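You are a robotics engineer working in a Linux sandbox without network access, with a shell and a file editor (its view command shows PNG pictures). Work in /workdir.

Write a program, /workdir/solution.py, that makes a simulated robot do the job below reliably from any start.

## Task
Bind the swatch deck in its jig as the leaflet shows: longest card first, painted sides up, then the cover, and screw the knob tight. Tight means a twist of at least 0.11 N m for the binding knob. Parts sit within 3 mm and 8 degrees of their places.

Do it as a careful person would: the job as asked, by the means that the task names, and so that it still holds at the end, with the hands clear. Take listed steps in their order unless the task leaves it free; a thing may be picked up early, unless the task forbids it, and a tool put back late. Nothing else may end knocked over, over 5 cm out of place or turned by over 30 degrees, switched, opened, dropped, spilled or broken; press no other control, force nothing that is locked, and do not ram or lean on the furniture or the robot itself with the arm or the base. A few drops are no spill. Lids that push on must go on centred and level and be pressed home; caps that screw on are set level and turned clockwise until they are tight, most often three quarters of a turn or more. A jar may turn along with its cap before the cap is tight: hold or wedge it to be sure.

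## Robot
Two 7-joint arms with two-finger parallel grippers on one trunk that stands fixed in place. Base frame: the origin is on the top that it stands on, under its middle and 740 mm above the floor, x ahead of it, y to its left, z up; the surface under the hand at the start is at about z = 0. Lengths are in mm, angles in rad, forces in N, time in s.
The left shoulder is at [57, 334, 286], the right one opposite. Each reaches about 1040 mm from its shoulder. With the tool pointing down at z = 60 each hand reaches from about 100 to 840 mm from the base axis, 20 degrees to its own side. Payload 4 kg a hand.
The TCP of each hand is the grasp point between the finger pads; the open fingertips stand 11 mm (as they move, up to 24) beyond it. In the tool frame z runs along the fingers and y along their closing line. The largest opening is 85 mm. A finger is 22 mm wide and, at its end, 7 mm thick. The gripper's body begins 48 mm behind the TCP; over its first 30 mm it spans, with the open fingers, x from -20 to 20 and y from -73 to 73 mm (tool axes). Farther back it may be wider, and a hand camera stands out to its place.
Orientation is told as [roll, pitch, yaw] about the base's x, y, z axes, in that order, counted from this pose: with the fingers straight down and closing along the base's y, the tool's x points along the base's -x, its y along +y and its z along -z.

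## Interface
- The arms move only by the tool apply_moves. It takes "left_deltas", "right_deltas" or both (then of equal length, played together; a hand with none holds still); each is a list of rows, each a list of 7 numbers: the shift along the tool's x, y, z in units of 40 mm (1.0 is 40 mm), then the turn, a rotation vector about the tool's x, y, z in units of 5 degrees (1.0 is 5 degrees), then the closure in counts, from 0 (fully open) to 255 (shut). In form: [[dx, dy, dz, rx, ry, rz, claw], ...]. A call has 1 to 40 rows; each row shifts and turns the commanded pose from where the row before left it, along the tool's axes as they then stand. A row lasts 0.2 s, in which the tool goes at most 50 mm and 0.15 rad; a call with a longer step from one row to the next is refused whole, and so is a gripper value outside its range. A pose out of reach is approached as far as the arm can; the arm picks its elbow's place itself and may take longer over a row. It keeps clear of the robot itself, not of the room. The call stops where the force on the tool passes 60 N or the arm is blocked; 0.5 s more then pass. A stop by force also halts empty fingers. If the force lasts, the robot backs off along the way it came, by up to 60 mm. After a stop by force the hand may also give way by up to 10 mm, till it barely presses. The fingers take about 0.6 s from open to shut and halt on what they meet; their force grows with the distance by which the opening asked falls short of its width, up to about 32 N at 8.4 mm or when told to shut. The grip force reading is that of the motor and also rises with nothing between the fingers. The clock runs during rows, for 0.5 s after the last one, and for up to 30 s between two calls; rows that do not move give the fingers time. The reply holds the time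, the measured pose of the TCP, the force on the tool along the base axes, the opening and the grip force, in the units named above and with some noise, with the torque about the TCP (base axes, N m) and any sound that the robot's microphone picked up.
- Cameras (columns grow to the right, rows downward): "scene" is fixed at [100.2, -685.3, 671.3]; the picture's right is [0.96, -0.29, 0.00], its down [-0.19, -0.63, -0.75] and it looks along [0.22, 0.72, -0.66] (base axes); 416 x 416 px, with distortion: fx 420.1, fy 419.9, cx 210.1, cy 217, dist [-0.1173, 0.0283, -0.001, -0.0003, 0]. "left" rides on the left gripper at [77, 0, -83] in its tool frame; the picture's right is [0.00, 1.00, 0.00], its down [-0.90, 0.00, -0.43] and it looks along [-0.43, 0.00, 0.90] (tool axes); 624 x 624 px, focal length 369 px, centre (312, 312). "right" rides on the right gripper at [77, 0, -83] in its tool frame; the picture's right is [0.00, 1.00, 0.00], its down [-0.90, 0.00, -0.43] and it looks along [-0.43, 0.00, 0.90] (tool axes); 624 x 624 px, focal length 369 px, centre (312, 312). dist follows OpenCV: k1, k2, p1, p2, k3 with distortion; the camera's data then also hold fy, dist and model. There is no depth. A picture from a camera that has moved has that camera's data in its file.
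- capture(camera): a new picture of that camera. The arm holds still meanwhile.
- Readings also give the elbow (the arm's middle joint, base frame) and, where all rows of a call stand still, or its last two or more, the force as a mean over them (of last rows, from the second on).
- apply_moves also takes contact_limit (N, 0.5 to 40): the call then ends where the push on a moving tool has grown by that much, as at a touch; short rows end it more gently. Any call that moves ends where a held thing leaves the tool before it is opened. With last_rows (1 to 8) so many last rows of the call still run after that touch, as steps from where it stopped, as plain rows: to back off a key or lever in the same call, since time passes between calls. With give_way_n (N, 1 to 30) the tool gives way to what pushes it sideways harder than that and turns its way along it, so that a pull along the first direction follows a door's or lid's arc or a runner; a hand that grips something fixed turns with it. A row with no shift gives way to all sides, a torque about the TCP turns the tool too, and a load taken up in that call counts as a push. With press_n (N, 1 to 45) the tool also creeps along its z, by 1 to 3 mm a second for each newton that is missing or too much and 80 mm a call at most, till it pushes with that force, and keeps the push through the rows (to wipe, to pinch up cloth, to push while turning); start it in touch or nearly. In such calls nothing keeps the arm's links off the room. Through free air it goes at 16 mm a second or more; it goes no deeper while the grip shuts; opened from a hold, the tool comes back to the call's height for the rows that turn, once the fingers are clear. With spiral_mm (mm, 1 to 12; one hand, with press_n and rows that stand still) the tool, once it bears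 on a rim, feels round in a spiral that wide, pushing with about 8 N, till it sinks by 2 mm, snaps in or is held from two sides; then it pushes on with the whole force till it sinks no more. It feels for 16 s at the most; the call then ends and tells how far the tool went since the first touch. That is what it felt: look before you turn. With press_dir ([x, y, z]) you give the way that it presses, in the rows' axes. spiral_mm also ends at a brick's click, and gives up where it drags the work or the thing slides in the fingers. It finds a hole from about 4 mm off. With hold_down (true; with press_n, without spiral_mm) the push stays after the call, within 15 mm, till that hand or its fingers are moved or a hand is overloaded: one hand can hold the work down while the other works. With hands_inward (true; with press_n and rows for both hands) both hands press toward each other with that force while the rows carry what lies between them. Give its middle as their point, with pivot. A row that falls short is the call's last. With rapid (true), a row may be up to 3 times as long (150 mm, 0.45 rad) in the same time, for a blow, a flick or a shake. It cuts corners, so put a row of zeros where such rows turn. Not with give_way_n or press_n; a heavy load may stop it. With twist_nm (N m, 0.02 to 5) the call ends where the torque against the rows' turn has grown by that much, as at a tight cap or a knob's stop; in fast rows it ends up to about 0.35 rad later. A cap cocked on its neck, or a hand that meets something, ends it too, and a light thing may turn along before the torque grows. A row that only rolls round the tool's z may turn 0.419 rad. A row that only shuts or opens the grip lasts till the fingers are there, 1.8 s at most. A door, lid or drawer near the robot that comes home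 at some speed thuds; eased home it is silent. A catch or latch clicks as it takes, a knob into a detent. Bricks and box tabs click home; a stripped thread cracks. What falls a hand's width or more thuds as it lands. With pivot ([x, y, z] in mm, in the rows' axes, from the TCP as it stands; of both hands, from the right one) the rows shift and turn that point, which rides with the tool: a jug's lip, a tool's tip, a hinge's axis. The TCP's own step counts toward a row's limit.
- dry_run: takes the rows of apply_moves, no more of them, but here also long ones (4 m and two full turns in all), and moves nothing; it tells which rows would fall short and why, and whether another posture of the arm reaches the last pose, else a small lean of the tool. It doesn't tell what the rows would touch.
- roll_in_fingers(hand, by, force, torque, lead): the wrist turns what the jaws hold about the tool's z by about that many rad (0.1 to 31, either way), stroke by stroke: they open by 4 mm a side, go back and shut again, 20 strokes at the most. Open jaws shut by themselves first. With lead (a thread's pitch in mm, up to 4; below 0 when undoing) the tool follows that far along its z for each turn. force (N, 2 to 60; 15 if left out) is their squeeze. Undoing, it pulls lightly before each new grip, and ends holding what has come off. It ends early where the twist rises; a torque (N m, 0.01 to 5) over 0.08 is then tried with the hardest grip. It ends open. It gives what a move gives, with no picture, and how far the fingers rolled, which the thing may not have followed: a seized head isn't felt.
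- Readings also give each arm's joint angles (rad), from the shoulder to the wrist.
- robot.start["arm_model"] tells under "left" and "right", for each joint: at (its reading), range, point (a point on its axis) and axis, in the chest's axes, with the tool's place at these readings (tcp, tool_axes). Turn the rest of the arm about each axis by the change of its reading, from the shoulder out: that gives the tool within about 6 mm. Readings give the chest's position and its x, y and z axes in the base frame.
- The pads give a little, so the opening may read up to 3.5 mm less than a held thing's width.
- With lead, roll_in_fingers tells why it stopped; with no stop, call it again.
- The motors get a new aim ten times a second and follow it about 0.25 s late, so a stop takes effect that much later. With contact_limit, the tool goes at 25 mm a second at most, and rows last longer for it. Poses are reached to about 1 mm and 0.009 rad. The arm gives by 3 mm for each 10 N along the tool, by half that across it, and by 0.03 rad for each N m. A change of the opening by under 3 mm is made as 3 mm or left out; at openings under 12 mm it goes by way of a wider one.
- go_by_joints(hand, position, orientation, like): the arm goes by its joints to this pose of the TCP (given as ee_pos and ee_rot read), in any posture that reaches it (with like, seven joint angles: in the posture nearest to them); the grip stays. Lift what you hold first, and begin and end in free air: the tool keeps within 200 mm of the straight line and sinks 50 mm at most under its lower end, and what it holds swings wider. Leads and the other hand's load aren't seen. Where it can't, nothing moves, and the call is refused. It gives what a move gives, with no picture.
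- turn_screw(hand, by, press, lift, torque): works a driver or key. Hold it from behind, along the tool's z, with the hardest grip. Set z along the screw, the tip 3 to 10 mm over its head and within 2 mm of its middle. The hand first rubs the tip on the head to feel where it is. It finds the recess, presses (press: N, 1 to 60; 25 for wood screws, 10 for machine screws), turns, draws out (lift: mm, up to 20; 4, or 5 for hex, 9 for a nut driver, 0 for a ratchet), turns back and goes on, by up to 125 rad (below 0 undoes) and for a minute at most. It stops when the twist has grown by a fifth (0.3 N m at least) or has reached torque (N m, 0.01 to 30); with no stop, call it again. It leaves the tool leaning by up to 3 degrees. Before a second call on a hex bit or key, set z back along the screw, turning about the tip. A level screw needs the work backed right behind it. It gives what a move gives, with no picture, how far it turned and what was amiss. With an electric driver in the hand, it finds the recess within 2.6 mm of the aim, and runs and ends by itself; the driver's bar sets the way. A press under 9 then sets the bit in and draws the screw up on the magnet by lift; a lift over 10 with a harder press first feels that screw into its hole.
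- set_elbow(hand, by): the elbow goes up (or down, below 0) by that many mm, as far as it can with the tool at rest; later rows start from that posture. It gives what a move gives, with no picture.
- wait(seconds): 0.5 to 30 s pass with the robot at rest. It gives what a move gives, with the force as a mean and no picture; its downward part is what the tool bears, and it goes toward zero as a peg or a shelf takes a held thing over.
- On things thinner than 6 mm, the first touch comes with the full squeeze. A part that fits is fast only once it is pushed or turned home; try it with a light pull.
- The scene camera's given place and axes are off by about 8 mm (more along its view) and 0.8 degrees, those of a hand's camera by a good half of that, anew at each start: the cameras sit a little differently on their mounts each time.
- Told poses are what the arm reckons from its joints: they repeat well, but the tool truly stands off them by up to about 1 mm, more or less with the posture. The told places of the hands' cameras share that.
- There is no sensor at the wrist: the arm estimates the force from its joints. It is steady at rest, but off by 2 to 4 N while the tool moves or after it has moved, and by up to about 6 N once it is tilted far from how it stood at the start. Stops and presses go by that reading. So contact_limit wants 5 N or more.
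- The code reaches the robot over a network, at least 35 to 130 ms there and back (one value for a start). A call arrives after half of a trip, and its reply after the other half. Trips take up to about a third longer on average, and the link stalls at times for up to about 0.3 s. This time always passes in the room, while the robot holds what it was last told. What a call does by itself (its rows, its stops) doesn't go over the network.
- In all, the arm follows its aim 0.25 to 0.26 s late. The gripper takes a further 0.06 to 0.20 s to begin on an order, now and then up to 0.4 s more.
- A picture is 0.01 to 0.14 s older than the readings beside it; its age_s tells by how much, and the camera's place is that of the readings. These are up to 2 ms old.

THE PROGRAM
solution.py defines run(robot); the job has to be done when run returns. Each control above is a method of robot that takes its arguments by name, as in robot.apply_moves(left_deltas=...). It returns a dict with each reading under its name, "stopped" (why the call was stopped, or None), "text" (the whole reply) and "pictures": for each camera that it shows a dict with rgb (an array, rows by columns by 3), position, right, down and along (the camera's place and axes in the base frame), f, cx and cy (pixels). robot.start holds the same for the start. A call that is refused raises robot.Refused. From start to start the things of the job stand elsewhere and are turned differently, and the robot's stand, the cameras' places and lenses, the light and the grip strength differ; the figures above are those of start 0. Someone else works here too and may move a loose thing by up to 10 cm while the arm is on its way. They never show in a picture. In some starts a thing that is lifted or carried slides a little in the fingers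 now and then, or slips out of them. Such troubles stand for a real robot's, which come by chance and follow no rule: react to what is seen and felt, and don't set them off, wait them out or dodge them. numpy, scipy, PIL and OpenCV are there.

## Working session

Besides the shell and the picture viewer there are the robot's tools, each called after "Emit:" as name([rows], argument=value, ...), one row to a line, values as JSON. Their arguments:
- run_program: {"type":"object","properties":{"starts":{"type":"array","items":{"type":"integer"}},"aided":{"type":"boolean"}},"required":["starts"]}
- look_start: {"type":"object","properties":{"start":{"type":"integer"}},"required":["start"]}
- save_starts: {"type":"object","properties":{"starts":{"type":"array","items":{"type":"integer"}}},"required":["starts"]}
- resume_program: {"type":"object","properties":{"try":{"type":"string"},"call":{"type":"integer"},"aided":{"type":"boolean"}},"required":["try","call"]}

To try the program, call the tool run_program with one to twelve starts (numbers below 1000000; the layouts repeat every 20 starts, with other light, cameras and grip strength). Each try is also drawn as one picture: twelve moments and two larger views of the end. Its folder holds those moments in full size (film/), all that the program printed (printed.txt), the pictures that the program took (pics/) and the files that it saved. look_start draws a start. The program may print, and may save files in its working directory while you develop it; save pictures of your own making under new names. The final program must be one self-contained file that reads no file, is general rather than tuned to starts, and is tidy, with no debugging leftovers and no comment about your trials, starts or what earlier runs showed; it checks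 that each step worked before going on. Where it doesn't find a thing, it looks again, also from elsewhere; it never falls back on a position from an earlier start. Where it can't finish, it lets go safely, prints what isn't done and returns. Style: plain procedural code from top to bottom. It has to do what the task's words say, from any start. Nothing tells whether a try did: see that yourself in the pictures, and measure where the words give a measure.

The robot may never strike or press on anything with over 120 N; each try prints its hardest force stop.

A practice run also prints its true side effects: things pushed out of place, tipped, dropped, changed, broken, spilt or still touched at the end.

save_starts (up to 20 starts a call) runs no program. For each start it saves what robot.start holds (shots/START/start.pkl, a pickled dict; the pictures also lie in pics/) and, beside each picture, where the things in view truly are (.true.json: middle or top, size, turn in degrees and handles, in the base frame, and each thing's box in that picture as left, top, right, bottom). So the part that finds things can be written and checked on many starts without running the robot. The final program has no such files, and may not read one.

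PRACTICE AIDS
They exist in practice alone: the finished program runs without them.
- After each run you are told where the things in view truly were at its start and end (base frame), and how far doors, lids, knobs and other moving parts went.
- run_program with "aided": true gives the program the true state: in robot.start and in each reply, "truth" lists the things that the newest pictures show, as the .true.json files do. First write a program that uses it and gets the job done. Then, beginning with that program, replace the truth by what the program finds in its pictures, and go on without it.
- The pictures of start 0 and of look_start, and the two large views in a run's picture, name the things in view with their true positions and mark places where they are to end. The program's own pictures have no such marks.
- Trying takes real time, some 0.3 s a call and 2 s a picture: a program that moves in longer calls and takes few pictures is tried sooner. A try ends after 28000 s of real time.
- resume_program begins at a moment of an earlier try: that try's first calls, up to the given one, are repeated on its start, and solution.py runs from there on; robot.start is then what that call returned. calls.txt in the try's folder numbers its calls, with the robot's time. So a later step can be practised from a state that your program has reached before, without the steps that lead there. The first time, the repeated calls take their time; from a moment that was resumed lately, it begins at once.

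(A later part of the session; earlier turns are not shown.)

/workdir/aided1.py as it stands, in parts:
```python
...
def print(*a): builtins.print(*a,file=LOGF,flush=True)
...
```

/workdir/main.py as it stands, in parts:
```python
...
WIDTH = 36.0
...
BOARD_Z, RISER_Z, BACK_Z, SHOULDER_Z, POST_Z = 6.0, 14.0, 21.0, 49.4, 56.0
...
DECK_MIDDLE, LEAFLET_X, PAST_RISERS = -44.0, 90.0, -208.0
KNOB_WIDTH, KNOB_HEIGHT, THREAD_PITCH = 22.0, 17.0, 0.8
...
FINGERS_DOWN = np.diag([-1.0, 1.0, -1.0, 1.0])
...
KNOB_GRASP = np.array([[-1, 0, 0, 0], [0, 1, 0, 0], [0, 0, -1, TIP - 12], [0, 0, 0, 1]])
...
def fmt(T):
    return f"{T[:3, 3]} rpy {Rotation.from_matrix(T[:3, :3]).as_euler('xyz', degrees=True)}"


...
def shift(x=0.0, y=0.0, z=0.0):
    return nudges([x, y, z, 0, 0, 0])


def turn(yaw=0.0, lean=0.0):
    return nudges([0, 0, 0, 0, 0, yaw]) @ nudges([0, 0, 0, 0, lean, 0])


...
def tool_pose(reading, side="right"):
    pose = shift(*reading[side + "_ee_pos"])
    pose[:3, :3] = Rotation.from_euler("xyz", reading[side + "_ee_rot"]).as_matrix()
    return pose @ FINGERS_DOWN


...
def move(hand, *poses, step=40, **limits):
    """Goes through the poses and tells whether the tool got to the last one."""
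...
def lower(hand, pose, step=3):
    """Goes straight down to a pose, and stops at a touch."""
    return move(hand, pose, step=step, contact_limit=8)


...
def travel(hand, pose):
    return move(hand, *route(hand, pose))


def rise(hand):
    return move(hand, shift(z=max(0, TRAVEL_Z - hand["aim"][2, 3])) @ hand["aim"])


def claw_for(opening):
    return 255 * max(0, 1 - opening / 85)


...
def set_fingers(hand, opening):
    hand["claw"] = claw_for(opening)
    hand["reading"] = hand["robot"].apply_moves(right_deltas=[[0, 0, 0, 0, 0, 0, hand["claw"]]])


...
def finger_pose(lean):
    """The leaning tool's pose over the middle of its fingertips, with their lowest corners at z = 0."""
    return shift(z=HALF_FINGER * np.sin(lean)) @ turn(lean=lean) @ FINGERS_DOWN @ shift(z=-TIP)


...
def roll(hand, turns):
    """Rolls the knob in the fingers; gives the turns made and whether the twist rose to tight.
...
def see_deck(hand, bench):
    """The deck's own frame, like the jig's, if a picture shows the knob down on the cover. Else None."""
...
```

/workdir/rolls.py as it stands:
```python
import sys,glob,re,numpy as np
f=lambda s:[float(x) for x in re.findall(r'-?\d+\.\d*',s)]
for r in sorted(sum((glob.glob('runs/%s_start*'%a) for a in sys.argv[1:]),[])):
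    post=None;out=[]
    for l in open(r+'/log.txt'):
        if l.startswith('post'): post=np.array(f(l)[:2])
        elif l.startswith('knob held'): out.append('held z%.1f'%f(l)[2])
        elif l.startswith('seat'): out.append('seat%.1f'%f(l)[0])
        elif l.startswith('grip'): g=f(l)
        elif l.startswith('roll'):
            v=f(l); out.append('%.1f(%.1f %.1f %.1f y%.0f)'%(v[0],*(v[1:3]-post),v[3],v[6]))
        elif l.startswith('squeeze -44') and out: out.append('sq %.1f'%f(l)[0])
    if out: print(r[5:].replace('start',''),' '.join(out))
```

View /workdir/m.png

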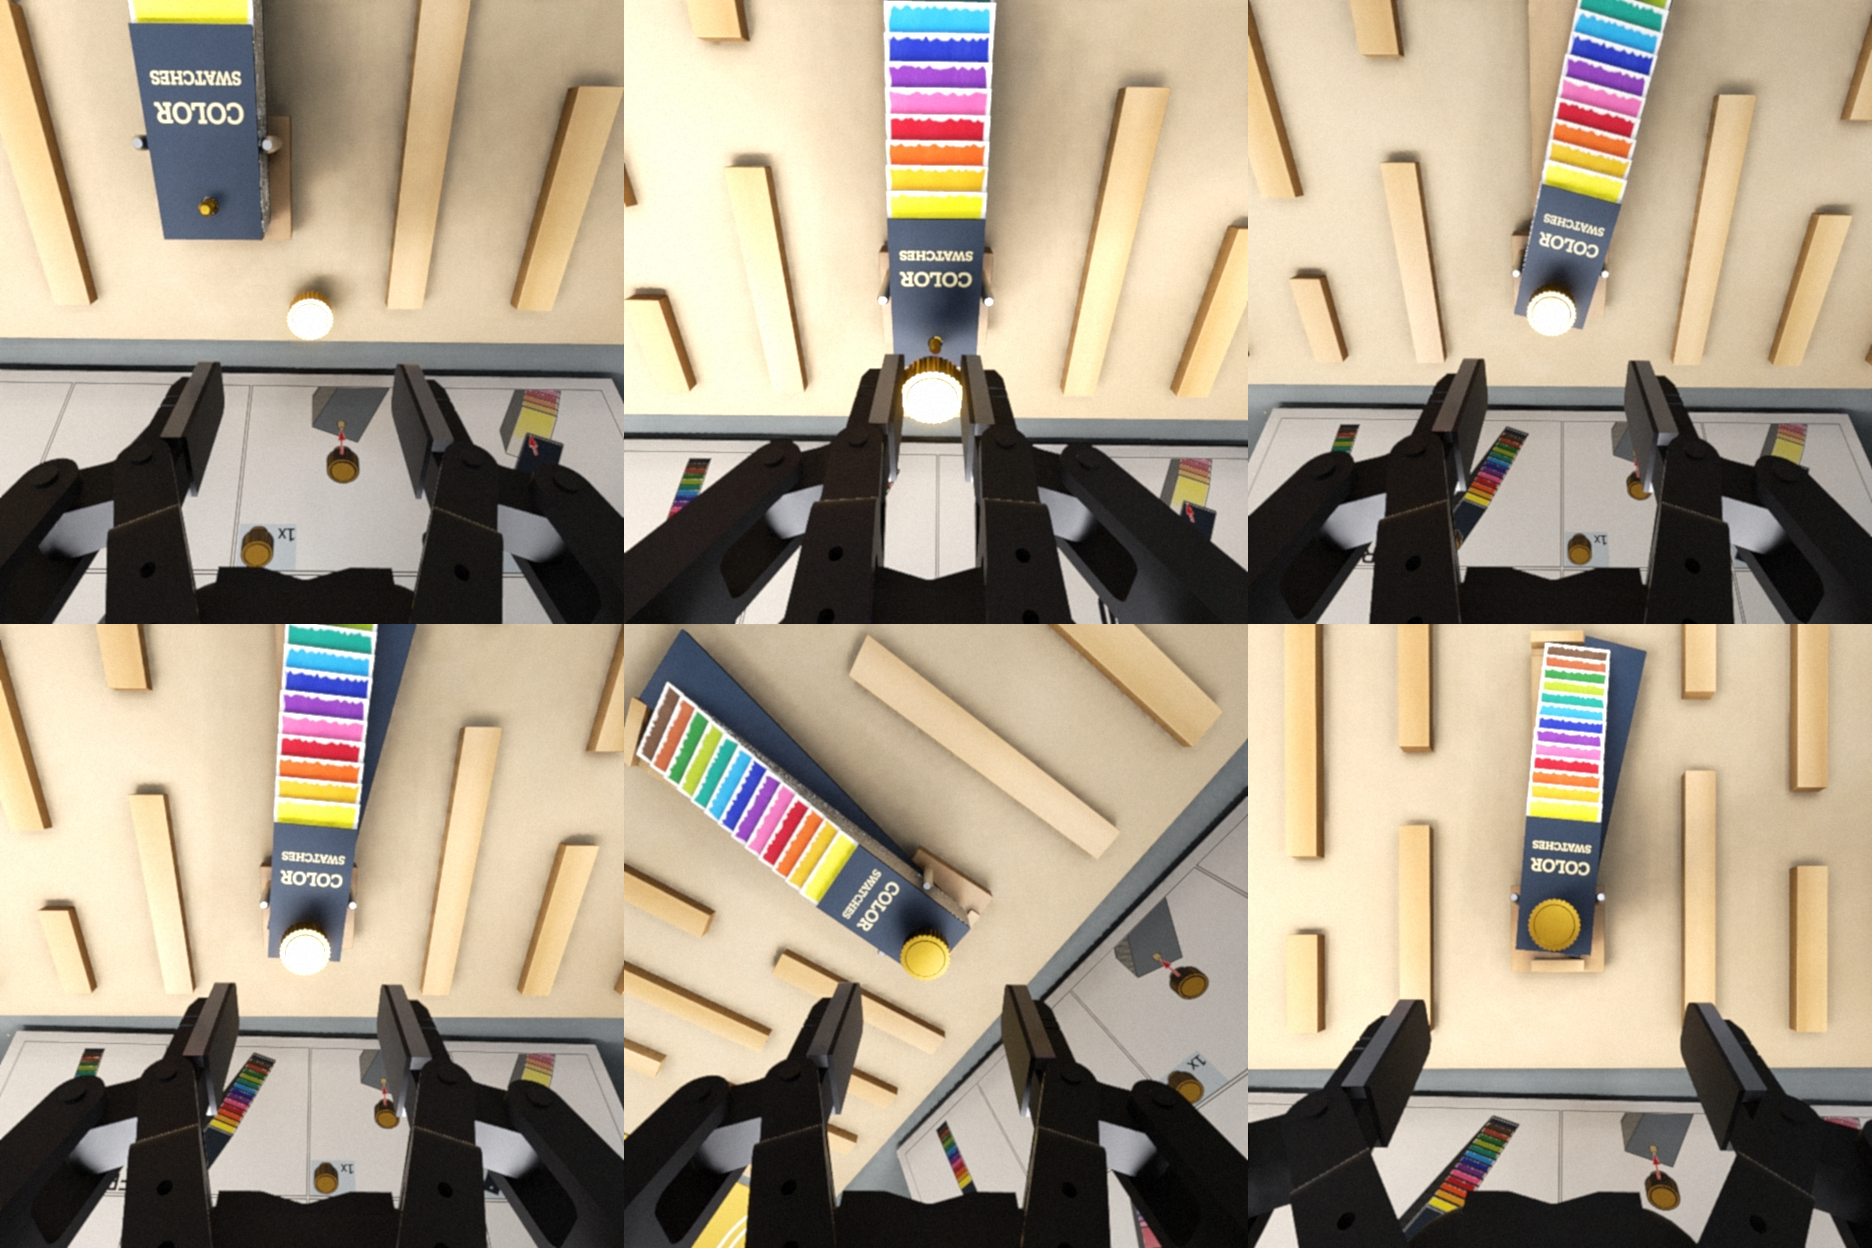

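```bash
cd /workdir && cat mktest.py; echo ---; cat snip2.py; echo ---; sed -n 362,383p runs/080_start1009/calls.txt | tr '\n' ';'; echo; python3 rolls.py 056 058 067 069 | cut -c1-150
```

```text
"""mktest.py RUN TAG snippetfile : solution.py = main.py + snippet, with hand/bench as they were at TAG; prints call number"""
import sys,pickle,base64,os,re,numpy as np
run,tag,snip=sys.argv[1:4]
import main as M
if os.path.exists(f'runs/{run}/states.pkl'):
    blob=pickle.load(open(f'runs/{run}/states.pkl','rb'))[tag]
else:
    S=[s for s in pickle.load(open('stacked.pkl','rb')) if s[0].endswith(run) and s[1]['tag']==tag][0]
    blob=pickle.dumps((S[1]['mount'],dict(jig=S[2],places={},risers={},top=21+2*S[3],top_part=M.CARDS[0]),0))
t=pickle.loads(blob)[2]
calls=[l.split() for l in open(f'runs/{run}/calls.txt') if l[0].isdigit()]
print('call',[c[0] for c in calls if float(c[1])<=t+0.06][-1:] )
s=open('main.py').read()+f'''

import base64
def run(robot):
    mount, bench, _ = pickle.loads(base64.b64decode({base64.b64encode(blob)!r}))
    reading = robot.wait(seconds=0.5)
    hand = dict(robot=robot, reading=reading, aim=tool_pose(reading), claw=max(0,claw_for(reading["right_gripper_width"])), mount=mount)
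    PARTS = CARDS + [COVER]
    part = ([p for p in PARTS if p["name"] == {tag!r}] + [None])[0]
'''+''.join('    '+l for l in open(snip))
compile(s,'s','exec'); open('solution.py','w').write(s)
---
hand["gripped_at"]=None
part=[p for p in bench["parts"] if p["name"]==part["name"]][0]
part["place"]=None
rise(hand)
place=look_for(hand,bench,part)
middle=place@middle_of(part)
level=place_of(middle)@turn(yaw_of(place))
grasp=None
for aside in sorted(np.arange(3, part["length"] - 2, 3)-part["length"]/2,key=abs):
    for lean in LEANS[3:]:
        tool=shift(z=BOARD_Z-0.5-level[2,3])@level@shift(aside)@finger_pose(lean)
        c=min(clearance(bench,tool,o) for o in (WIDTH,WIDTH+7))
        if c>0 and grasp is None: grasp=np.linalg.inv(place)@tool; print(aside,lean,c)
hand["claw"]=claw_for(WIDTH+7)
travel(hand,shift(z=18)@place@grasp); lower(hand,place@grasp,step=4); print(hand["aim"][:3,3]-(place@grasp)[:3,3]); held=np.linalg.inv(tool_pose(hand["reading"]))@place; set_fingers(hand,0)
print(hand["reading"]["right_gripper_width"],hand["reading"]["right_grasp_force"])
look(hand); print(truth(part)); rise(hand); look(hand); print(truth(part),hand["reading"]["right_gripper_width"])
if holds(hand,WIDTH):
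    put_back(hand,part,held); look(hand); print(truth(part))
---
362 375.8 s wait;363 375.9 s capture;364 377.5 s apply_moves;365 378.3 s apply_moves;366 380.9 s apply_moves;367 382.0 s apply_moves;368 383.0 s apply_moves;369 384.3 s apply_moves;370 385.4 s wait;371 385.5 s capture;372 386.7 s apply_moves;373 388.9 s apply_moves;374 437.7 s roll_in_fingers;375 438.5 s apply_moves;376 497.4 s roll_in_fingers;377 498.2 s apply_moves;378 541.7 s roll_in_fingers;379 553.4 s roll_in_fingers;380 562.0 s apply_moves;381 563.1 s wait;382 563.1 s capture;383 565.0 s apply_moves;
056_76 held z0.1 seat-1.6 12.6(-0.6 0.5 81.5 y180) 12.6(0.2 -0.0 80.1 y-1) 8.3(-0.8 0.5 80.1 y105) 0.0(-0.6 -0.0 80.1 y95) sq 36.4
056_77 held z0.0 seat-1.8 12.6(1.0 -1.2 81.7 y180) 12.6(0.9 -1.8 81.2 y180) 8.6(-3.8 -4.5 82.0 y105) 0.0(-3.5 -5.0 81.9 y96)
056_78 held z-0.8 seat-0.7 12.6(0.4 -2.3 83.2 y180) 12.6(0.4 -2.7 81.9 y179) 8.1(0.8 -3.1 81.0 y112) 0.0(0.8 -3.2 81.0 y102) sq 36.4
056_79 held z-1.5 seat-0.7 12.6(1.0 -1.6 83.4 y-180) 12.6(0.1 -1.7 81.4 y0) 8.3(-0.1 -2.5 80.0 y107) 0.0(0.1 -2.4 79.9 y98) sq 36.1
056_80 held z0.1 seat-0.7 12.6(-1.2 -1.5 82.9 y179) 12.6(-1.1 -2.3 81.9 y179) 8.0(-0.3 -2.9 81.6 y112) 0.0(-0.3 -3.2 81.6 y100) sq 36.0
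056_81 held z0.7 seat-1.8 12.6(-0.1 0.4 80.3 y180) 12.6(-0.9 0.7 78.6 y180) 8.0(-0.3 -0.0 77.9 y118) 0.0(-0.0 -0.2 77.8 y109) sq 36.4
056_82 held z-0.5 seat-1.6 12.6(0.5 -1.3 81.2 y180) 12.6(0.5 -1.5 80.6 y180) 8.0(0.6 -1.9 79.8 y115) 0.2(0.6 -1.9 79.7 y100) sq 36.5
056_83 held z-0.7 seat-1.7 12.6(-0.1 -0.6 81.9 y179) 12.6(-0.4 0.1 79.9 y-1) 8.3(-0.2 0.6 78.9 y102) 0.0(-0.4 0.3 78.8 y92) sq 35.8
056_84 held z0.2 seat-1.0 12.6(-1.1 0.6 81.4 y180) 12.6(-0.8 0.4 79.4 y179) 8.2(-0.9 0.8 77.8 y105) 0.0(-1.3 0.9 77.7 y93) sq 36.0
056_85 held z0.2 seat-1.0 12.6(-0.8 -0.5 81.0 y180) 12.6(-1.2 -0.7 79.3 y179) 8.1(-1.3 -0.2 77.7 y97) 0.0(-1.7 -0.5 77.4 y84) sq 35.8
056_86 held z-0.6 seat-1.5 12.6(-0.4 -2.3 82.2 y-180) 12.6(-0.1 -2.5 82.1 y-0) 7.9(-0.1 -2.8 81.9 y112) 0.0(0.2 -2.9 81.8 y107) sq 36.1
056_87 held z0.3 seat-1.1 12.6(-0.3 -0.3 81.6 y-180) 12.6(0.8 -0.8 80.9 y180) 8.0(-2.2 -1.5 81.4 y104) 0.0(-2.7 -1.9 81.6 y97)
058_88 held z-0.2 seat-1.9 12.6(-0.6 -1.6 81.8 y179) 12.6(-1.2 -1.7 78.6 y179) 8.3(-1.0 -2.0 78.2 y116) 0.0(-1.0 -2.2 78.2 y113) sq -44.0
058_89 held z0.1 seat-1.1 12.6(-1.6 -0.5 81.0 y-180) 12.6(-1.9 -1.8 83.5 y180) 8.1(-1.6 -1.7 79.4 y115) 0.0(-1.4 -1.7 79.5 y107) sq -44.0
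058_92 held z0.6 seat-1.7 12.6(-1.7 -0.9 81.0 y-180) 12.6(-2.3 -2.5 80.5 y-0) 8.5(-3.1 -1.9 79.8 y107) 0.1(-2.3 -1.9 79.8 y95) sq -44.0
058_93 held z-0.2 seat-0.3 12.6(-0.6 -0.3 81.6 y180) 12.6(-1.8 -1.7 82.5 y180) 8.0(-1.5 -1.2 78.5 y114) 0.0(-1.3 -1.2 78.5 y105) sq -44.0
058_94 held z-1.2 seat-1.4 12.6(-0.7 -0.5 82.2 y180) 12.6(-1.0 -1.8 80.9 y180) 8.1(-0.9 -2.7 80.2 y105) 0.0(-1.3 -3.1 80.2 y97) sq -44.0
058_95 held z-1.1 seat-1.4 12.6(-1.5 0.6 83.6 y-180) 12.6(-2.3 -0.6 82.0 y180) 8.3(-1.2 -1.0 79.8 y114) 0.0(-1.1 -1.4 79.8 y102) sq -44.0
058_96 held z-0.1 seat-2.0 12.6(-0.3 0.2 80.8 y180) 12.6(-1.5 -1.0 79.0 y-0) 7.9(-1.2 0.1 77.9 y127) 0.0(-0.8 -0.4 77.6 y119) sq -44.0
058_97 held z0.4 seat-1.8 12.6(0.1 -0.8 81.2 y179) 12.6(-0.6 -2.0 81.5 y179) 8.0(-0.1 -2.4 78.3 y116) 0.0(0.3 -2.8 77.9 y107) sq -44.0
058_98 held z-1.1 seat-1.2 12.6(0.5 -1.5 82.6 y180) 12.6(-0.6 -1.7 83.5 y179) 8.3(1.0 -2.3 79.2 y114) 0.0(0.7 -2.8 79.1 y102) sq -44.0
058_99 held z-1.1 seat-1.8 12.6(-0.3 -0.7 83.1 y180) 12.6(-0.4 -1.1 81.0 y180) 8.1(-0.1 -1.4 81.8 y108) 0.0(0.1 -1.9 81.9 y100) sq -44.0
067_108 held z-0.3 seat-1.8 12.6(-0.9 -1.4 81.8 y179) 12.6(-1.1 -2.4 78.0 y179) 8.1(-1.0 -1.5 79.2 y122) 0.0(-0.7 -1.6 79.0 y113) sq -44.0
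067_109 held z-0.0 seat-1.1 12.6(-1.4 -0.7 80.9 y-180) 12.6(-1.6 -1.9 82.1 y-180) 7.9(-1.4 -2.5 81.6 y114) 0.0(-1.6 -2.9 81.7 y106) sq -44.0
067_110 held z-0.5 seat-2.0 12.6(-1.1 -0.4 81.1 y180) 12.6(-1.7 -1.1 81.1 y179) 8.2(-1.4 -1.5 81.5 y99) 0.0(-1.2 -2.0 81.4 y89) sq -44.0
067_111 held z-1.1 seat-1.1 12.6(-0.4 -0.5 82.0 y180) 12.6(-0.9 -2.7 79.3 y-1) 7.9(-1.1 -2.2 78.6 y122) 0.0(-1.0 -2.2 78.3 y115) sq -44.0
067_113 held z-0.6 seat-0.7 12.6(0.4 -0.0 82.9 y180) 12.6(-0.9 -1.5 83.8 y179) 8.0(0.4 -2.3 83.0 y116) 0.0(-0.4 -2.8 82.9 y107) sq -44.0
067_114 held z-6.8 seat-2.0 12.6(-0.5 -0.3 88.8 y180) 12.6(-1.5 -1.1 80.4 y179) 8.2(-1.0 -1.4 79.6 y105) 0.0(-1.1 -0.9 79.5 y96) sq -44.0
067_115 held z-1.2 seat-1.6 12.6(0.0 1.1 81.6 y180) 12.6(-1.9 -1.0 81.7 y179) 7.8(-1.3 -0.4 80.0 y94) 0.0(-1.2 -0.2 80.0 y82) sq -44.0
067_116 held z0.4 seat-1.5 12.6(-1.0 -0.5 81.1 y-180) 12.6(-1.0 -0.2 78.8 y-0) 7.9(0.3 -0.7 78.4 y123) 0.0(0.5 -1.2 78.2 y115) sq -44.0
067_117 held z-0.9 seat-1.5 12.6(-1.2 0.2 81.6 y179) 12.6(-1.6 0.2 79.4 y179) 8.0(-0.8 -0.0 78.4 y115) 0.0(-0.9 -0.1 78.0 y106) sq -44.0
067_118 held z-0.4 seat-1.5 12.6(-1.3 0.4 81.3 y180) 12.6(-1.8 -1.5 81.4 y179) 8.4(-1.2 -1.4 77.9 y112) 0.0(-0.6 -3.1 77.8 y103) sq -44.0
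067_119 held z-2.5 seat-1.4 12.6(-0.4 -1.5 84.2 y180) 12.6(-1.7 -1.5 78.6 y179) 8.1(-1.3 -2.2 79.5 y104) 0.0(-1.2 -2.3 79.4 y95) sq -44.0
069_126 held z-0.1 seat-1.6 12.6(-0.3 0.3 80.9 y180) 12.6(-1.1 -0.4 77.9 y-0) 7.9(-0.8 0.1 78.0 y125) 0.0(-0.4 0.1 77.9 y117) sq -44.0
```

```bash
cd /workdir && cat > snip.py <<'EOF'
def show(t):
    r=robot.capture(camera="right"); T={x["name"]:x for x in r.get("truth",[])}
    r2=robot.capture(camera="scene"); T.update({x["name"]:x for x in r2.get("truth",[])})
    print(t,fmt(tool_pose(hand["reading"])@FINGERS_DOWN),hand["reading"]["right_wrist_force"],hand["reading"]["right_gripper_width"])
    for k in ("deck back","umber swatch card","binding knob"):
        x=T.get(k); print("    ",k,None if x is None else (x["centre"],x.get("yaw"),x.get("tilt"),x.get("foot_top_z")))
hand["claw"]=255
show("start")
made,tight=roll(hand,2); print(hand["reading"]["text"][:900])
show("after")
EOF
python3 mktest.py 080_start1009 knob snip.py
```

```text
call ['357']
```

Emit:
resume_program(try="080_start1009", call=373, aided=true)

```text
start 1009: the program ran to its end; ended at 439 s after 6 calls; force stops 0; side effects: none; picture: runs/081_start1009/film.png
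truly, at the start (base frame, mm): umber swatch card middle [354.0, 27.0, 15.0], turned -90.0 degrees; sienna swatch card middle [254.0, -207.0, 15.0], turned -90.0 degrees; sap swatch card middle [362.0, -339.0, 15.0], turned -90.0 degrees; leaf swatch card middle [366.0, 159.0, 15.0], turned -90.0 degrees; viridian swatch card middle [370.0, -141.0, 15.0], turned -90.0 degrees; cerulean swatch card middle [374.0, -273.0, 15.0], turned -90.0 degrees; ultramarine swatch card middle [234.0, 93.0, 15.0], turned -90.0 degrees; violet swatch card middle [382.0, 93.0, 15.0], turned -90.0 degrees; rose swatch card middle [226.0, -273.0, 15.0], turned -90.0 degrees; alizarin swatch card middle [222.0, -141.0, 15.0], turned -90.0 degrees; burnt orange swatch card middle [218.0, 159.0, 15.0], turned -90.0 degrees; gold swatch card middle [214.0, -339.0, 15.0], turned -90.0 degrees; lemon swatch card middle [402.0, -207.0, 15.0], turned -90.0 degrees; deck cover middle [207.0, 27.0, 16.0], turned -90.0 degrees; binding knob middle [433.0, -21.0, 15.0], turned 104.0 degrees; swatch leaflet middle [574.0, -54.0, 133.0], turned -90.0 degrees
truly, at the end (base frame, mm): umber swatch card middle [301.0, -52.0, 25.0], turned -95.0 degrees; sienna swatch card middle [305.0, -53.0, 27.0], turned -95.0 degrees; sap swatch card middle [309.0, -53.0, 28.0], turned -95.0 degrees; leaf swatch card middle [313.0, -53.0, 30.0], turned -95.0 degrees; viridian swatch card middle [317.0, -54.0, 32.0], turned -95.0 degrees; cerulean swatch card middle [321.0, -54.0, 34.0], turned -96.0 degrees; ultramarine swatch card middle [325.0, -54.0, 36.0], turned -96.0 degrees; violet swatch card middle [329.0, -55.0, 37.0], turned -96.0 degrees; rose swatch card middle [333.0, -55.0, 39.0], turned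 -96.0 degrees; alizarin swatch card middle [337.0, -55.0, 41.0], turned -96.0 degrees; burnt orange swatch card middle [341.0, -56.0, 43.0], turned -96.0 degrees; gold swatch card middle [345.0, -56.0, 45.0], turned -96.0 degrees; lemon swatch card middle [349.0, -56.0, 47.0], turned -96.0 degrees; deck cover middle [354.0, -57.0, 49.0], turned -97.0 degrees; binding knob middle [374.0, -59.0, 62.0], turned 104.0 degrees; deck back middle [297.0, -51.0, 39.0], turned -96.0 degrees
start [374.4 -57.5  87.5] rpy [ 0.   -0.11 -0.11] [1.7, -2.8, 1.8] 21.1
     deck back ([298.0, -57.0, 37.0], -90.0, 0, [18.0, 56.0])
     umber swatch card ([302.0, -57.0, 23.0], -90.0, 0, [22.0, 24.0])
     binding knob ([377.0, -58.0, 65.0], 104.0, 0, [56.0, 73.0])
time: 438.9
left_ee_pos: [400.6, 449.8, 320.0]
left_ee_rot: [0.002, 0.002, 0.002]
left_wrist_force: [0.2, 0.2, -0.7]
left_mean force: [0.15, 0.14, -0.69]
left_torque: [-0.26, -0.2, 0.06]
left_gripper_width: 85.2
left_grasp_force: 0.1
left_joint angles: [-1.297, 0.389, -1.333, 1.646, 0.384, 1.412, 3.058]
left_elbow: [92.0, 481.1, 677.1]
right_ee_pos: [373.8, -59.8, 86.9]
right_ee_rot: [0.007, 0.007, 3.138]
right_wrist_force: [-0.6, -0.8, 0.5]
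right_mean force: [-0.38, -0.94, 0.88]
right_torque: [0.07, -0.03, -0.02]
right_gripper_width: 31.9
right_grasp_force: 0.0
right_joint angles: [0.663, 0.555, -0.072, 1.925, 0.077, 0.663, -0.789]
right_elbow: [237.0, -198.0, 644.0]
chest position: [-0.0, -0.0, 285.8]
chest axes: [[1.0, 0.0, 0.0], [0.0, 1.0, 0.0], [0.0, 0.0, 1.0]]
fingers rolled: 12.566
strokes: 5
after [373.8 -59.8  86.9] rpy [  0.4    0.4  179.79] [-0.6, -0.8, 0.5] 31.9
     deck back ([297.0, -51.0, 39.0], -96.0, 1, [18.0, 60.0])
     umber swatch card ([301.0, -52.0, 25.0], -95.0, 1, [22.0, 28.0])
     binding knob ([374.0, -59.0, 62.0], 104.0, 1, [53.0, 71.0])
```

```bash
cd /workdir; cat > show.tmpl <<'EOF'
def show(t):
    r=robot.capture(camera="right"); T={x["name"]:x for x in r.get("truth",[])}
    if "deck back" not in T or "binding knob" not in T:
        r2=robot.capture(camera="scene"); T.update({x["name"]:x for x in r2.get("truth",[])})
    p=tool_pose(hand["reading"])
    print(t,(np.linalg.inv(bench["jig"])@p)[:3,3].round(1),"w",hand["reading"]["right_gripper_width"],*[(k[:5],x["centre"],x.get("yaw"),x.get("foot_top_z")) for k in ("deck back","umber swatch card","binding knob") for x in [T.get(k)] if x])
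EOF
cat show.tmpl - > snip.py <<'EOF'
deck=see_deck(hand,bench); show("start")
grasp = shift(DECK_MIDDLE, 0, BACK_Z - 1.5) @ finger_pose(0)
hand["claw"] = claw_for(48)
travel(hand, shift(z=40) @ deck @ grasp); print(lower(hand, deck @ grasp, step=5)); show("down")
set_fingers(hand, 0); show("grip")
move(hand, shift(z=6) @ deck @ grasp,step=3); show("up")
move(hand, bench["jig"] @ shift(-2, 0, 6) @ grasp, step=3); show("turned")
EOF
python3 mktest.py 080_start1009 knob snip.py
```

```text
call ['357']
```

Emit:
resume_program(try="080_start1009", call=379, aided=true)

```text
start 1009: the program ran to its end; ended at 573 s after 14 calls; force stops 0; side effects: swatch back is still touched; swatch umber is still touched; swatch sienna is still touched; swatch sap is still touched; swatch leaf is still touched; swatch viridian is still touched; picture: runs/082_start1009/film.png
truly, at the start (base frame, mm): umber swatch card middle [354.0, 27.0, 15.0], turned -90.0 degrees; sienna swatch card middle [254.0, -207.0, 15.0], turned -90.0 degrees; sap swatch card middle [362.0, -339.0, 15.0], turned -90.0 degrees; leaf swatch card middle [366.0, 159.0, 15.0], turned -90.0 degrees; viridian swatch card middle [370.0, -141.0, 15.0], turned -90.0 degrees; cerulean swatch card middle [374.0, -273.0, 15.0], turned -90.0 degrees; ultramarine swatch card middle [234.0, 93.0, 15.0], turned -90.0 degrees; violet swatch card middle [382.0, 93.0, 15.0], turned -90.0 degrees; rose swatch card middle [226.0, -273.0, 15.0], turned -90.0 degrees; alizarin swatch card middle [222.0, -141.0, 15.0], turned -90.0 degrees; burnt orange swatch card middle [218.0, 159.0, 15.0], turned -90.0 degrees; gold swatch card middle [214.0, -339.0, 15.0], turned -90.0 degrees; lemon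 swatch card middle [402.0, -207.0, 15.0], turned -90.0 degrees; deck cover middle [207.0, 27.0, 16.0], turned -90.0 degrees; binding knob middle [433.0, -21.0, 15.0], turned 104.0 degrees; swatch leaflet middle [574.0, -54.0, 133.0], turned -90.0 degrees
truly, at the end (base frame, mm): umber swatch card middle [302.0, -58.0, 28.0], turned -90.0 degrees; sienna swatch card middle [306.0, -58.0, 30.0], turned -90.0 degrees; sap swatch card middle [310.0, -58.0, 32.0], turned -90.0 degrees; leaf swatch card middle [314.0, -58.0, 34.0], turned -90.0 degrees; viridian swatch card middle [318.0, -58.0, 36.0], turned -90.0 degrees; cerulean swatch card middle [322.0, -58.0, 38.0], turned -90.0 degrees; ultramarine swatch card middle [326.0, -58.0, 40.0], turned -90.0 degrees; violet swatch card middle [330.0, -58.0, 42.0], turned -89.0 degrees; rose swatch card middle [334.0, -58.0, 44.0], turned -89.0 degrees; alizarin swatch card middle [338.0, -58.0, 46.0], turned -89.0 degrees; burnt orange swatch card middle [342.0, -58.0, 48.0], turned -89.0 degrees; gold swatch card middle [345.0, -57.0, 50.0], turned -90.0 degrees; lemon swatch card middle [349.0, -57.0, 52.0], turned -90.0 degrees; deck cover middle [354.0, -57.0, 54.0], turned -90.0 degrees; binding knob middle [374.0, -58.0, 64.0], turned -41.0 degrees; deck back middle [297.0, -57.0, 42.0], turned -91.0 degrees
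start [  0.6  -0.2 129.5] w 49.9 ('deck ', [294.0, -42.0, 37.0], -104.0, [18.0, 57.0]) ('umber', [298.0, -44.0, 23.0], -103.0, [22.0, 24.0]) ('bindi', [368.0, -61.0, 59.0], -54.0, [50.0, 68.0])
True
down [-49.3   6.9  43.5] w 47.3 ('deck ', [294.0, -42.0, 37.0], -104.0, [18.0, 57.0]) ('umber', [298.0, -44.0, 23.0], -103.0, [22.0, 24.0]) ('bindi', [368.0, -61.0, 59.0], -54.0, [50.0, 68.0])
grip [-49.2   7.3  43.9] w 36.0 ('deck ', [294.0, -42.0, 37.0], -104.0, [18.0, 57.0]) ('umber', [298.0, -44.0, 23.0], -103.0, [22.0, 25.0]) ('bindi', [369.0, -61.0, 59.0], -54.0, [51.0, 68.0])
up [-49.4   7.6  48.9] w 36.0 ('deck ', [294.0, -42.0, 43.0], -104.0, [23.0, 62.0]) ('umber', [298.0, -44.0, 28.0], -103.0, [27.0, 30.0]) ('bindi', [369.0, -61.0, 64.0], -54.0, [56.0, 73.0])
turned [-45.3   0.2  48.7] w 36.0 ('deck ', [297.0, -57.0, 42.0], -91.0, [22.0, 62.0]) ('umber', [302.0, -58.0, 28.0], -90.0, [27.0, 29.0]) ('bindi', [374.0, -58.0, 64.0], -41.0, [55.0, 73.0])
```

```bash
cd /workdir; sed -n '/===== knob/,$p' runs/080_start1184/log.txt | cut -c1-200 | tail -8; tail -12 runs/080_start1184/calls.txt | tr '\n' ';'; cat show.tmpl - > snip.py <<'EOF'
hand["claw"]=claw_for(50)
travel(hand,bench["jig"]@shift(-44,0,80)@finger_pose(0)); show("start")
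for z in (19.5,17.5,15):
    squeeze = bench["jig"] @ shift(-44, 0, z) @ finger_pose(0)
    print(travel(hand, shift(z=40) @ squeeze),lower(hand, squeeze, step=5))
    set_fingers(hand, WIDTH - 4); show("z %.1f"%z); print(hand["reading"]["right_wrist_force"],hand["reading"]["right_grasp_force"])
    set_fingers(hand, 50); rise(hand); show("open")
EOF
python3 mktest.py 080_start1184 knob snip.py
```

```text
roll 12.566 6 None [423.8  40.9  80.3] rpy [ -0.11   2.35 179.11] [0.5, 0.4, 0.5] 32.0
roll 7.784 5 the twist at the wrist rose to the torque asked for [423.9  41.7  79.3] rpy [ -0.8    1.49 128.11] [1.3, 2.7, 1.2] 32.0
roll 0.035 2 the twist at the wrist rose to the torque asked for [424.7  41.8  79.3] rpy [ -0.97   1.26 117.69] [3.1, 0.0, 0.1] 32.0
  pic 67 t 563.5
disc [423.13  41.29  69.41] rpy [ 0.   -0.    0.01] share 0.72 marks 0.001 
deck [-0.37 -0.37  0.  ] rpy [ 0.    0.   -2.03] score 0.94 knob [-1.76 -0.57  2.41] 
squeeze -44.0 36.3 18.8 [1.4, 3.5, 3.5]
  pic 68 t 573.9
377 562.4 s apply_moves;378 563.5 s wait;379 563.5 s capture;380 565.5 s apply_moves;381 567.9 s apply_moves;382 569.0 s apply_moves;383 570.0 s apply_moves;384 571.0 s apply_moves;385 572.8 s apply_moves;386 573.9 s wait;387 573.9 s capture;388 575.2 s apply_moves;call ['353']
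```

Emit:
resume_program(try="080_start1184", call=384, aided=true)

```text
start 1184: the program ran to its end; ended at 593 s after 24 calls; force stops 0; side effects: none; picture: runs/083_start1184/film.png
truly, at the start (base frame, mm): umber swatch card middle [404.0, 127.0, 15.0], turned -90.0 degrees; sienna swatch card middle [304.0, -107.0, 15.0], turned -90.0 degrees; sap swatch card middle [412.0, -239.0, 15.0], turned -90.0 degrees; leaf swatch card middle [416.0, 259.0, 15.0], turned -90.0 degrees; viridian swatch card middle [420.0, -41.0, 15.0], turned -90.0 degrees; cerulean swatch card middle [424.0, -173.0, 15.0], turned -90.0 degrees; ultramarine swatch card middle [284.0, 193.0, 15.0], turned -90.0 degrees; violet swatch card middle [432.0, 193.0, 15.0], turned -90.0 degrees; rose swatch card middle [276.0, -173.0, 15.0], turned -90.0 degrees; alizarin swatch card middle [272.0, -41.0, 15.0], turned -90.0 degrees; burnt orange swatch card middle [268.0, 259.0, 15.0], turned -90.0 degrees; gold swatch card middle [264.0, -239.0, 15.0], turned -90.0 degrees; lemon swatch card middle [452.0, -107.0, 15.0], turned -90.0 degrees; deck cover middle [257.0, 127.0, 16.0], turned -90.0 degrees; binding knob middle [466.0, 50.0, 15.0], turned -122.0 degrees; swatch leaflet middle [625.0, 10.0, 133.0], turned -90.0 degrees
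truly, at the end (base frame, mm): umber swatch card middle [352.0, 42.0, 23.0], turned -90.0 degrees; sienna swatch card middle [356.0, 42.0, 25.0], turned -90.0 degrees; sap swatch card middle [360.0, 42.0, 27.0], turned -90.0 degrees; leaf swatch card middle [364.0, 42.0, 29.0], turned -90.0 degrees; viridian swatch card middle [368.0, 42.0, 31.0], turned -90.0 degrees; cerulean swatch card middle [372.0, 42.0, 33.0], turned -90.0 degrees; ultramarine swatch card middle [376.0, 43.0, 35.0], turned -90.0 degrees; violet swatch card middle [380.0, 42.0, 37.0], turned -90.0 degrees; rose swatch card middle [384.0, 42.0, 39.0], turned -89.0 degrees; alizarin swatch card middle [388.0, 43.0, 41.0], turned -89.0 degrees; burnt orange swatch card middle [392.0, 42.0, 43.0], turned -89.0 degrees; gold swatch card middle [396.0, 43.0, 45.0], turned -90.0 degrees; lemon swatch card middle [400.0, 43.0, 47.0], turned -89.0 degrees; deck cover middle [405.0, 43.0, 49.0], turned -91.0 degrees; binding knob middle [425.0, 43.0, 59.0], turned 104.0 degrees; deck back middle [348.0, 41.0, 37.0], turned -89.0 degrees
start [-43.6   0.6 103.8] w 49.9 ('deck ', [348.0, 41.0, 37.0], -89.0, [18.0, 56.0]) ('umber', [352.0, 43.0, 23.0], -91.0, [22.0, 24.0]) ('bindi', [425.0, 43.0, 59.0], 104.0, [50.0, 67.0])
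True True
z 19.5 [-44.3   0.7  42.8] w 36.3 ('deck ', [348.0, 41.0, 37.0], -89.0, [18.0, 57.0]) ('umber', [352.0, 43.0, 23.0], -91.0, [22.0, 24.0]) ('bindi', [425.0, 42.0, 59.0], 104.0, [51.0, 68.0])
[2.0, 0.6, 1.5] 19.5
open [-44.7   0.5  94.9] w 49.9 ('deck ', [348.0, 41.0, 37.0], -89.0, [18.0, 56.0]) ('umber', [352.0, 43.0, 23.0], -91.0, [22.0, 24.0]) ('bindi', [425.0, 43.0, 59.0], 104.0, [50.0, 67.0])
True True
z 17.5 [-43.5   0.4  40.6] w 36.3 ('deck ', [348.0, 41.0, 38.0], -89.0, [18.0, 57.0]) ('umber', [352.0, 42.0, 23.0], -90.0, [22.0, 25.0]) ('bindi', [425.0, 42.0, 59.0], 104.0, [51.0, 68.0])
[1.6, 1.8, -0.2] 19.2
open [-43.4   0.5  94.9] w 49.9 ('deck ', [348.0, 41.0, 37.0], -89.0, [18.0, 56.0]) ('umber', [352.0, 42.0, 23.0], -90.0, [22.0, 24.0]) ('bindi', [425.0, 43.0, 59.0], 104.0, [50.0, 67.0])
True True
z 15.0 [-44.1   0.2  38.3] w 36.3 ('deck ', [348.0, 41.0, 38.0], -89.0, [18.0, 57.0]) ('umber', [352.0, 43.0, 23.0], -90.0, [22.0, 25.0]) ('bindi', [425.0, 42.0, 59.0], 104.0, [51.0, 68.0])
[0.8, 0.7, 1.0] 19.6
open [-44.3  -0.3  95.7] w 49.5 ('deck ', [348.0, 41.0, 37.0], -89.0, [18.0, 56.0]) ('umber', [352.0, 42.0, 23.0], -90.0, [22.0, 24.0]) ('bindi', [425.0, 43.0, 59.0], 104.0, [50.0, 67.0])
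```

```bash
cd /workdir && cat show.tmpl - > snip.py <<'EOF'
hand["claw"]=claw_for(50)
travel(hand,bench["jig"]@shift(-44,0,80)@finger_pose(0)); show("start")
for x,z in ((-115,16),(-44,16)):
    squeeze = bench["jig"] @ shift(x, 0, z) @ finger_pose(0)
    print(travel(hand, shift(z=40) @ squeeze),lower(hand, squeeze, step=5))
    set_fingers(hand, WIDTH - 4); show("z %.1f"%z); print(hand["reading"]["right_wrist_force"],hand["reading"]["right_grasp_force"])
    set_fingers(hand, 50); rise(hand); show("open")
EOF
python3 mktest.py 080_start1184 knob snip.py
```

```text
call ['353']
```

Emit:
resume_program(try="080_start1184", call=384, aided=true)

```text
start 1184: the program ran to its end; ended at 588 s after 17 calls; force stops 0; side effects: none; picture: runs/084_start1184/film.png
truly, at the start (base frame, mm): umber swatch card middle [404.0, 127.0, 15.0], turned -90.0 degrees; sienna swatch card middle [304.0, -107.0, 15.0], turned -90.0 degrees; sap swatch card middle [412.0, -239.0, 15.0], turned -90.0 degrees; leaf swatch card middle [416.0, 259.0, 15.0], turned -90.0 degrees; viridian swatch card middle [420.0, -41.0, 15.0], turned -90.0 degrees; cerulean swatch card middle [424.0, -173.0, 15.0], turned -90.0 degrees; ultramarine swatch card middle [284.0, 193.0, 15.0], turned -90.0 degrees; violet swatch card middle [432.0, 193.0, 15.0], turned -90.0 degrees; rose swatch card middle [276.0, -173.0, 15.0], turned -90.0 degrees; alizarin swatch card middle [272.0, -41.0, 15.0], turned -90.0 degrees; burnt orange swatch card middle [268.0, 259.0, 15.0], turned -90.0 degrees; gold swatch card middle [264.0, -239.0, 15.0], turned -90.0 degrees; lemon swatch card middle [452.0, -107.0, 15.0], turned -90.0 degrees; deck cover middle [257.0, 127.0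, 16.0], turned -90.0 degrees; binding knob middle [466.0, 50.0, 15.0], turned -122.0 degrees; swatch leaflet middle [625.0, 10.0, 133.0], turned -90.0 degrees
truly, at the end (base frame, mm): umber swatch card middle [352.0, 42.0, 23.0], turned -90.0 degrees; sienna swatch card middle [356.0, 42.0, 25.0], turned -90.0 degrees; sap swatch card middle [360.0, 42.0, 27.0], turned -90.0 degrees; leaf swatch card middle [364.0, 42.0, 29.0], turned -90.0 degrees; viridian swatch card middle [368.0, 42.0, 31.0], turned -90.0 degrees; cerulean swatch card middle [372.0, 42.0, 33.0], turned -90.0 degrees; ultramarine swatch card middle [376.0, 43.0, 35.0], turned -90.0 degrees; violet swatch card middle [380.0, 42.0, 37.0], turned -90.0 degrees; rose swatch card middle [384.0, 42.0, 39.0], turned -89.0 degrees; alizarin swatch card middle [388.0, 42.0, 41.0], turned -89.0 degrees; burnt orange swatch card middle [392.0, 42.0, 43.0], turned -89.0 degrees; gold swatch card middle [396.0, 43.0, 45.0], turned -89.0 degrees; lemon swatch card middle [400.0, 43.0, 47.0], turned -89.0 degrees; deck cover middle [405.0, 43.0, 49.0], turned -90.0 degrees; binding knob middle [425.0, 43.0, 59.0], turned 104.0 degrees; deck back middle [348.0, 42.0, 37.0], turned -90.0 degrees
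start [-43.6  -0.1 103.5] w 49.9 ('deck ', [348.0, 41.0, 37.0], -89.0, [18.0, 56.0]) ('umber', [352.0, 43.0, 23.0], -91.0, [22.0, 24.0]) ('bindi', [425.0, 43.0, 59.0], 104.0, [50.0, 67.0])
True True
z 16.0 [-114.4    0.    39. ] w 35.9 ('deck ', [348.0, 42.0, 37.0], -90.0, [18.0, 56.0]) ('umber', [352.0, 42.0, 23.0], -90.0, [22.0, 24.0]) ('bindi', [425.0, 43.0, 59.0], 105.0, [51.0, 68.0])
[2.8, 0.2, 0.4] 19.6
open [-115.2   -0.4   95.5] w 50.3 ('deck ', [348.0, 42.0, 37.0], -90.0, [18.0, 56.0]) ('umber', [352.0, 42.0, 23.0], -90.0, [22.0, 24.0]) ('bindi', [425.0, 43.0, 59.0], 104.0, [50.0, 67.0])
True True
z 16.0 [-43.2   0.4  39.1] w 36.3 ('deck ', [348.0, 42.0, 37.0], -90.0, [18.0, 56.0]) ('umber', [352.0, 42.0, 23.0], -90.0, [22.0, 24.0]) ('bindi', [425.0, 43.0, 59.0], 104.0, [51.0, 68.0])
[1.0, 0.8, 1.2] 19.4
open [-43.9   0.6  95.4] w 49.5 ('deck ', [348.0, 42.0, 37.0], -90.0, [18.0, 56.0]) ('umber', [352.0, 42.0, 23.0], -90.0, [22.0, 24.0]) ('bindi', [425.0, 43.0, 59.0], 104.0, [50.0, 67.0])
```

```bash
cd /workdir; grep -h "knob held" runs/05[68]_*/log.txt runs/06[79]_*/log.txt runs/080_*/log.txt | python3 -c "
import sys,re,numpy as np
A=np.array([[float(x) for x in re.findall(r'-?\d+\.\d*',l)][:6] for l in sys.stdin]); print(len(A)); print(np.sort(A[:,0])); print(np.corrcoef(A[:,0],A[:,2])[0,1]); print(np.sort(A[:,4]))"
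cat show.tmpl - > snip.py <<'EOF'
hand["claw"]=claw_for(34)
def brief(t):
    r=robot.capture(camera="scene"); T={x["name"]:x for x in r.get("truth",[])}
    x=T.get("deck back") or T.get("umber swatch card"); p=np.linalg.inv(bench["jig"])@tool_pose(hand["reading"])
    print(t,p[:3,3].round(1),x["name"][:5],x["centre"],x["yaw"],x["foot_top_z"])
    return x
for lean in (-0.03,0):
  for dx,dy in ((-2,0),(0,0),(1,0),(2,0),(0,2),(0,-2),(3,0)):
    axis = bench["jig"] @ shift(dx,dy,bench["top"] + KNOB_HEIGHT + 2) @ turn(lean=lean)
    travel(hand,axis@KNOB_GRASP)
    roll(hand,0.5); x=brief((lean,dx,dy))
    roll(hand,-0.5)
    if abs(x["yaw"]+90)>4: return
EOF
python3 mktest.py 080_start1184 knob snip.py; grep -n roll runs/080_start1184/calls.txt
```

```text
46
[-0.47 -0.34 -0.32 -0.27 -0.21 -0.2  -0.16 -0.12 -0.07 -0.02  0.04  0.08
  0.08  0.13  0.14  0.15  0.15  0.18  0.19  0.23  0.24  0.27  0.31  0.37
  0.37  0.38  0.39  0.55  0.56  0.59  0.6   0.67  0.72  0.74  0.74  0.76
  0.85  0.87  0.98  1.14  1.16  1.21  1.25  1.36  1.6   1.93]
-0.2282504353335444
[-1.18 -1.15 -0.72 -0.68 -0.54 -0.47 -0.38 -0.37 -0.36 -0.33 -0.3  -0.25
 -0.22 -0.21 -0.15 -0.13 -0.13 -0.12 -0.07 -0.07 -0.06 -0.06 -0.05 -0.03
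 -0.03 -0.02 -0.02 -0.01 -0.    0.01  0.02  0.05  0.06  0.08  0.11  0.12
  0.13  0.14  0.19  0.19  0.26  0.38  0.38  0.45  0.49  0.75]
call ['353']
371:371 440.6 s roll_in_fingers
373:373 500.2 s roll_in_fingers
375:375 543.1 s roll_in_fingers
376:376 554.6 s roll_in_fingers
```

Emit:
resume_program(try="080_start1184", call=371, aided=true)

```text
start 1184: the program ran to its end; ended at 725 s after 57 calls; force stops 0; side effects: none; picture: runs/085_start1184/film.png
truly, at the start (base frame, mm): umber swatch card middle [404.0, 127.0, 15.0], turned -90.0 degrees; sienna swatch card middle [304.0, -107.0, 15.0], turned -90.0 degrees; sap swatch card middle [412.0, -239.0, 15.0], turned -90.0 degrees; leaf swatch card middle [416.0, 259.0, 15.0], turned -90.0 degrees; viridian swatch card middle [420.0, -41.0, 15.0], turned -90.0 degrees; cerulean swatch card middle [424.0, -173.0, 15.0], turned -90.0 degrees; ultramarine swatch card middle [284.0, 193.0, 15.0], turned -90.0 degrees; violet swatch card middle [432.0, 193.0, 15.0], turned -90.0 degrees; rose swatch card middle [276.0, -173.0, 15.0], turned -90.0 degrees; alizarin swatch card middle [272.0, -41.0, 15.0], turned -90.0 degrees; burnt orange swatch card middle [268.0, 259.0, 15.0], turned -90.0 degrees; gold swatch card middle [264.0, -239.0, 15.0], turned -90.0 degrees; lemon swatch card middle [452.0, -107.0, 15.0], turned -90.0 degrees; deck cover middle [257.0, 127.0, 16.0], turned -90.0 degrees; binding knob middle [466.0, 50.0, 15.0], turned -122.0 degrees; swatch leaflet middle [625.0, 10.0, 133.0], turned -90.0 degrees
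truly, at the end (base frame, mm): umber swatch card middle [352.0, 41.0, 23.0], turned -89.0 degrees; sienna swatch card middle [356.0, 41.0, 25.0], turned -89.0 degrees; sap swatch card middle [360.0, 41.0, 27.0], turned -88.0 degrees; leaf swatch card middle [364.0, 41.0, 29.0], turned -88.0 degrees; viridian swatch card middle [368.0, 41.0, 31.0], turned -88.0 degrees; cerulean swatch card middle [372.0, 41.0, 33.0], turned -88.0 degrees; ultramarine swatch card middle [376.0, 42.0, 35.0], turned -88.0 degrees; violet swatch card middle [380.0, 42.0, 37.0], turned -88.0 degrees; rose swatch card middle [384.0, 42.0, 39.0], turned -88.0 degrees; alizarin swatch card middle [388.0, 42.0, 41.0], turned -88.0 degrees; burnt orange swatch card middle [392.0, 42.0, 43.0], turned -89.0 degrees; gold swatch card middle [397.0, 42.0, 45.0], turned -89.0 degrees; lemon swatch card middle [401.0, 42.0, 47.0], turned -89.0 degrees; deck cover middle [405.0, 42.0, 49.0], turned -89.0 degrees; binding knob middle [425.0, 43.0, 62.0], turned -136.0 degrees; deck back middle [348.0, 40.0, 37.0], turned -88.0 degrees
(-0.03, -2, 0) [ 1.2 -1.  81.1] deck  [348.0, 45.0, 37.0] -92.0 [18.0, 56.0]
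(-0.03, 0, 0) [-1.6 -0.6 80.2] deck  [348.0, 43.0, 37.0] -91.0 [18.0, 56.0]
(-0.03, 1, 0) [-1.5  0.5 80.8] deck  [348.0, 44.0, 37.0] -91.0 [18.0, 56.0]
(-0.03, 2, 0) [-2.5  0.2 79.9] deck  [349.0, 43.0, 37.0] -90.0 [18.0, 56.0]
(-0.03, 0, 2) [-1.1  1.  79.5] deck  [348.0, 41.0, 37.0] -89.0 [18.0, 56.0]
(-0.03, 0, -2) [-0.2 -1.1 81.2] deck  [348.0, 43.0, 37.0] -91.0 [18.0, 56.0]
(-0.03, 3, 0) [-3.4  0.6 80.9] deck  [349.0, 43.0, 37.0] -90.0 [18.0, 56.0]
(0, -2, 0) [ 0.5  0.2 79.5] deck  [348.0, 44.0, 37.0] -91.0 [18.0, 56.0]
(0, 0, 0) [ 0.3  0.  79.5] deck  [348.0, 45.0, 37.0] -92.0 [18.0, 56.0]
(0, 1, 0) [-1.3  1.2 80.2] deck  [348.0, 45.0, 37.0] -91.0 [18.0, 56.0]
(0, 2, 0) [-2.1  1.5 79.6] deck  [349.0, 43.0, 37.0] -90.0 [18.0, 56.0]
(0, 0, 2) [-0.7  1.9 80.2] deck  [348.0, 43.0, 37.0] -89.0 [18.0, 56.0]
(0, 0, -2) [ 0.5 -1.  79.2] deck  [348.0, 44.0, 37.0] -92.0 [18.0, 56.0]
(0, 3, 0) [-2.8  1.2 79.5] deck  [348.0, 44.0, 37.0] -90.0 [18.0, 56.0]
```

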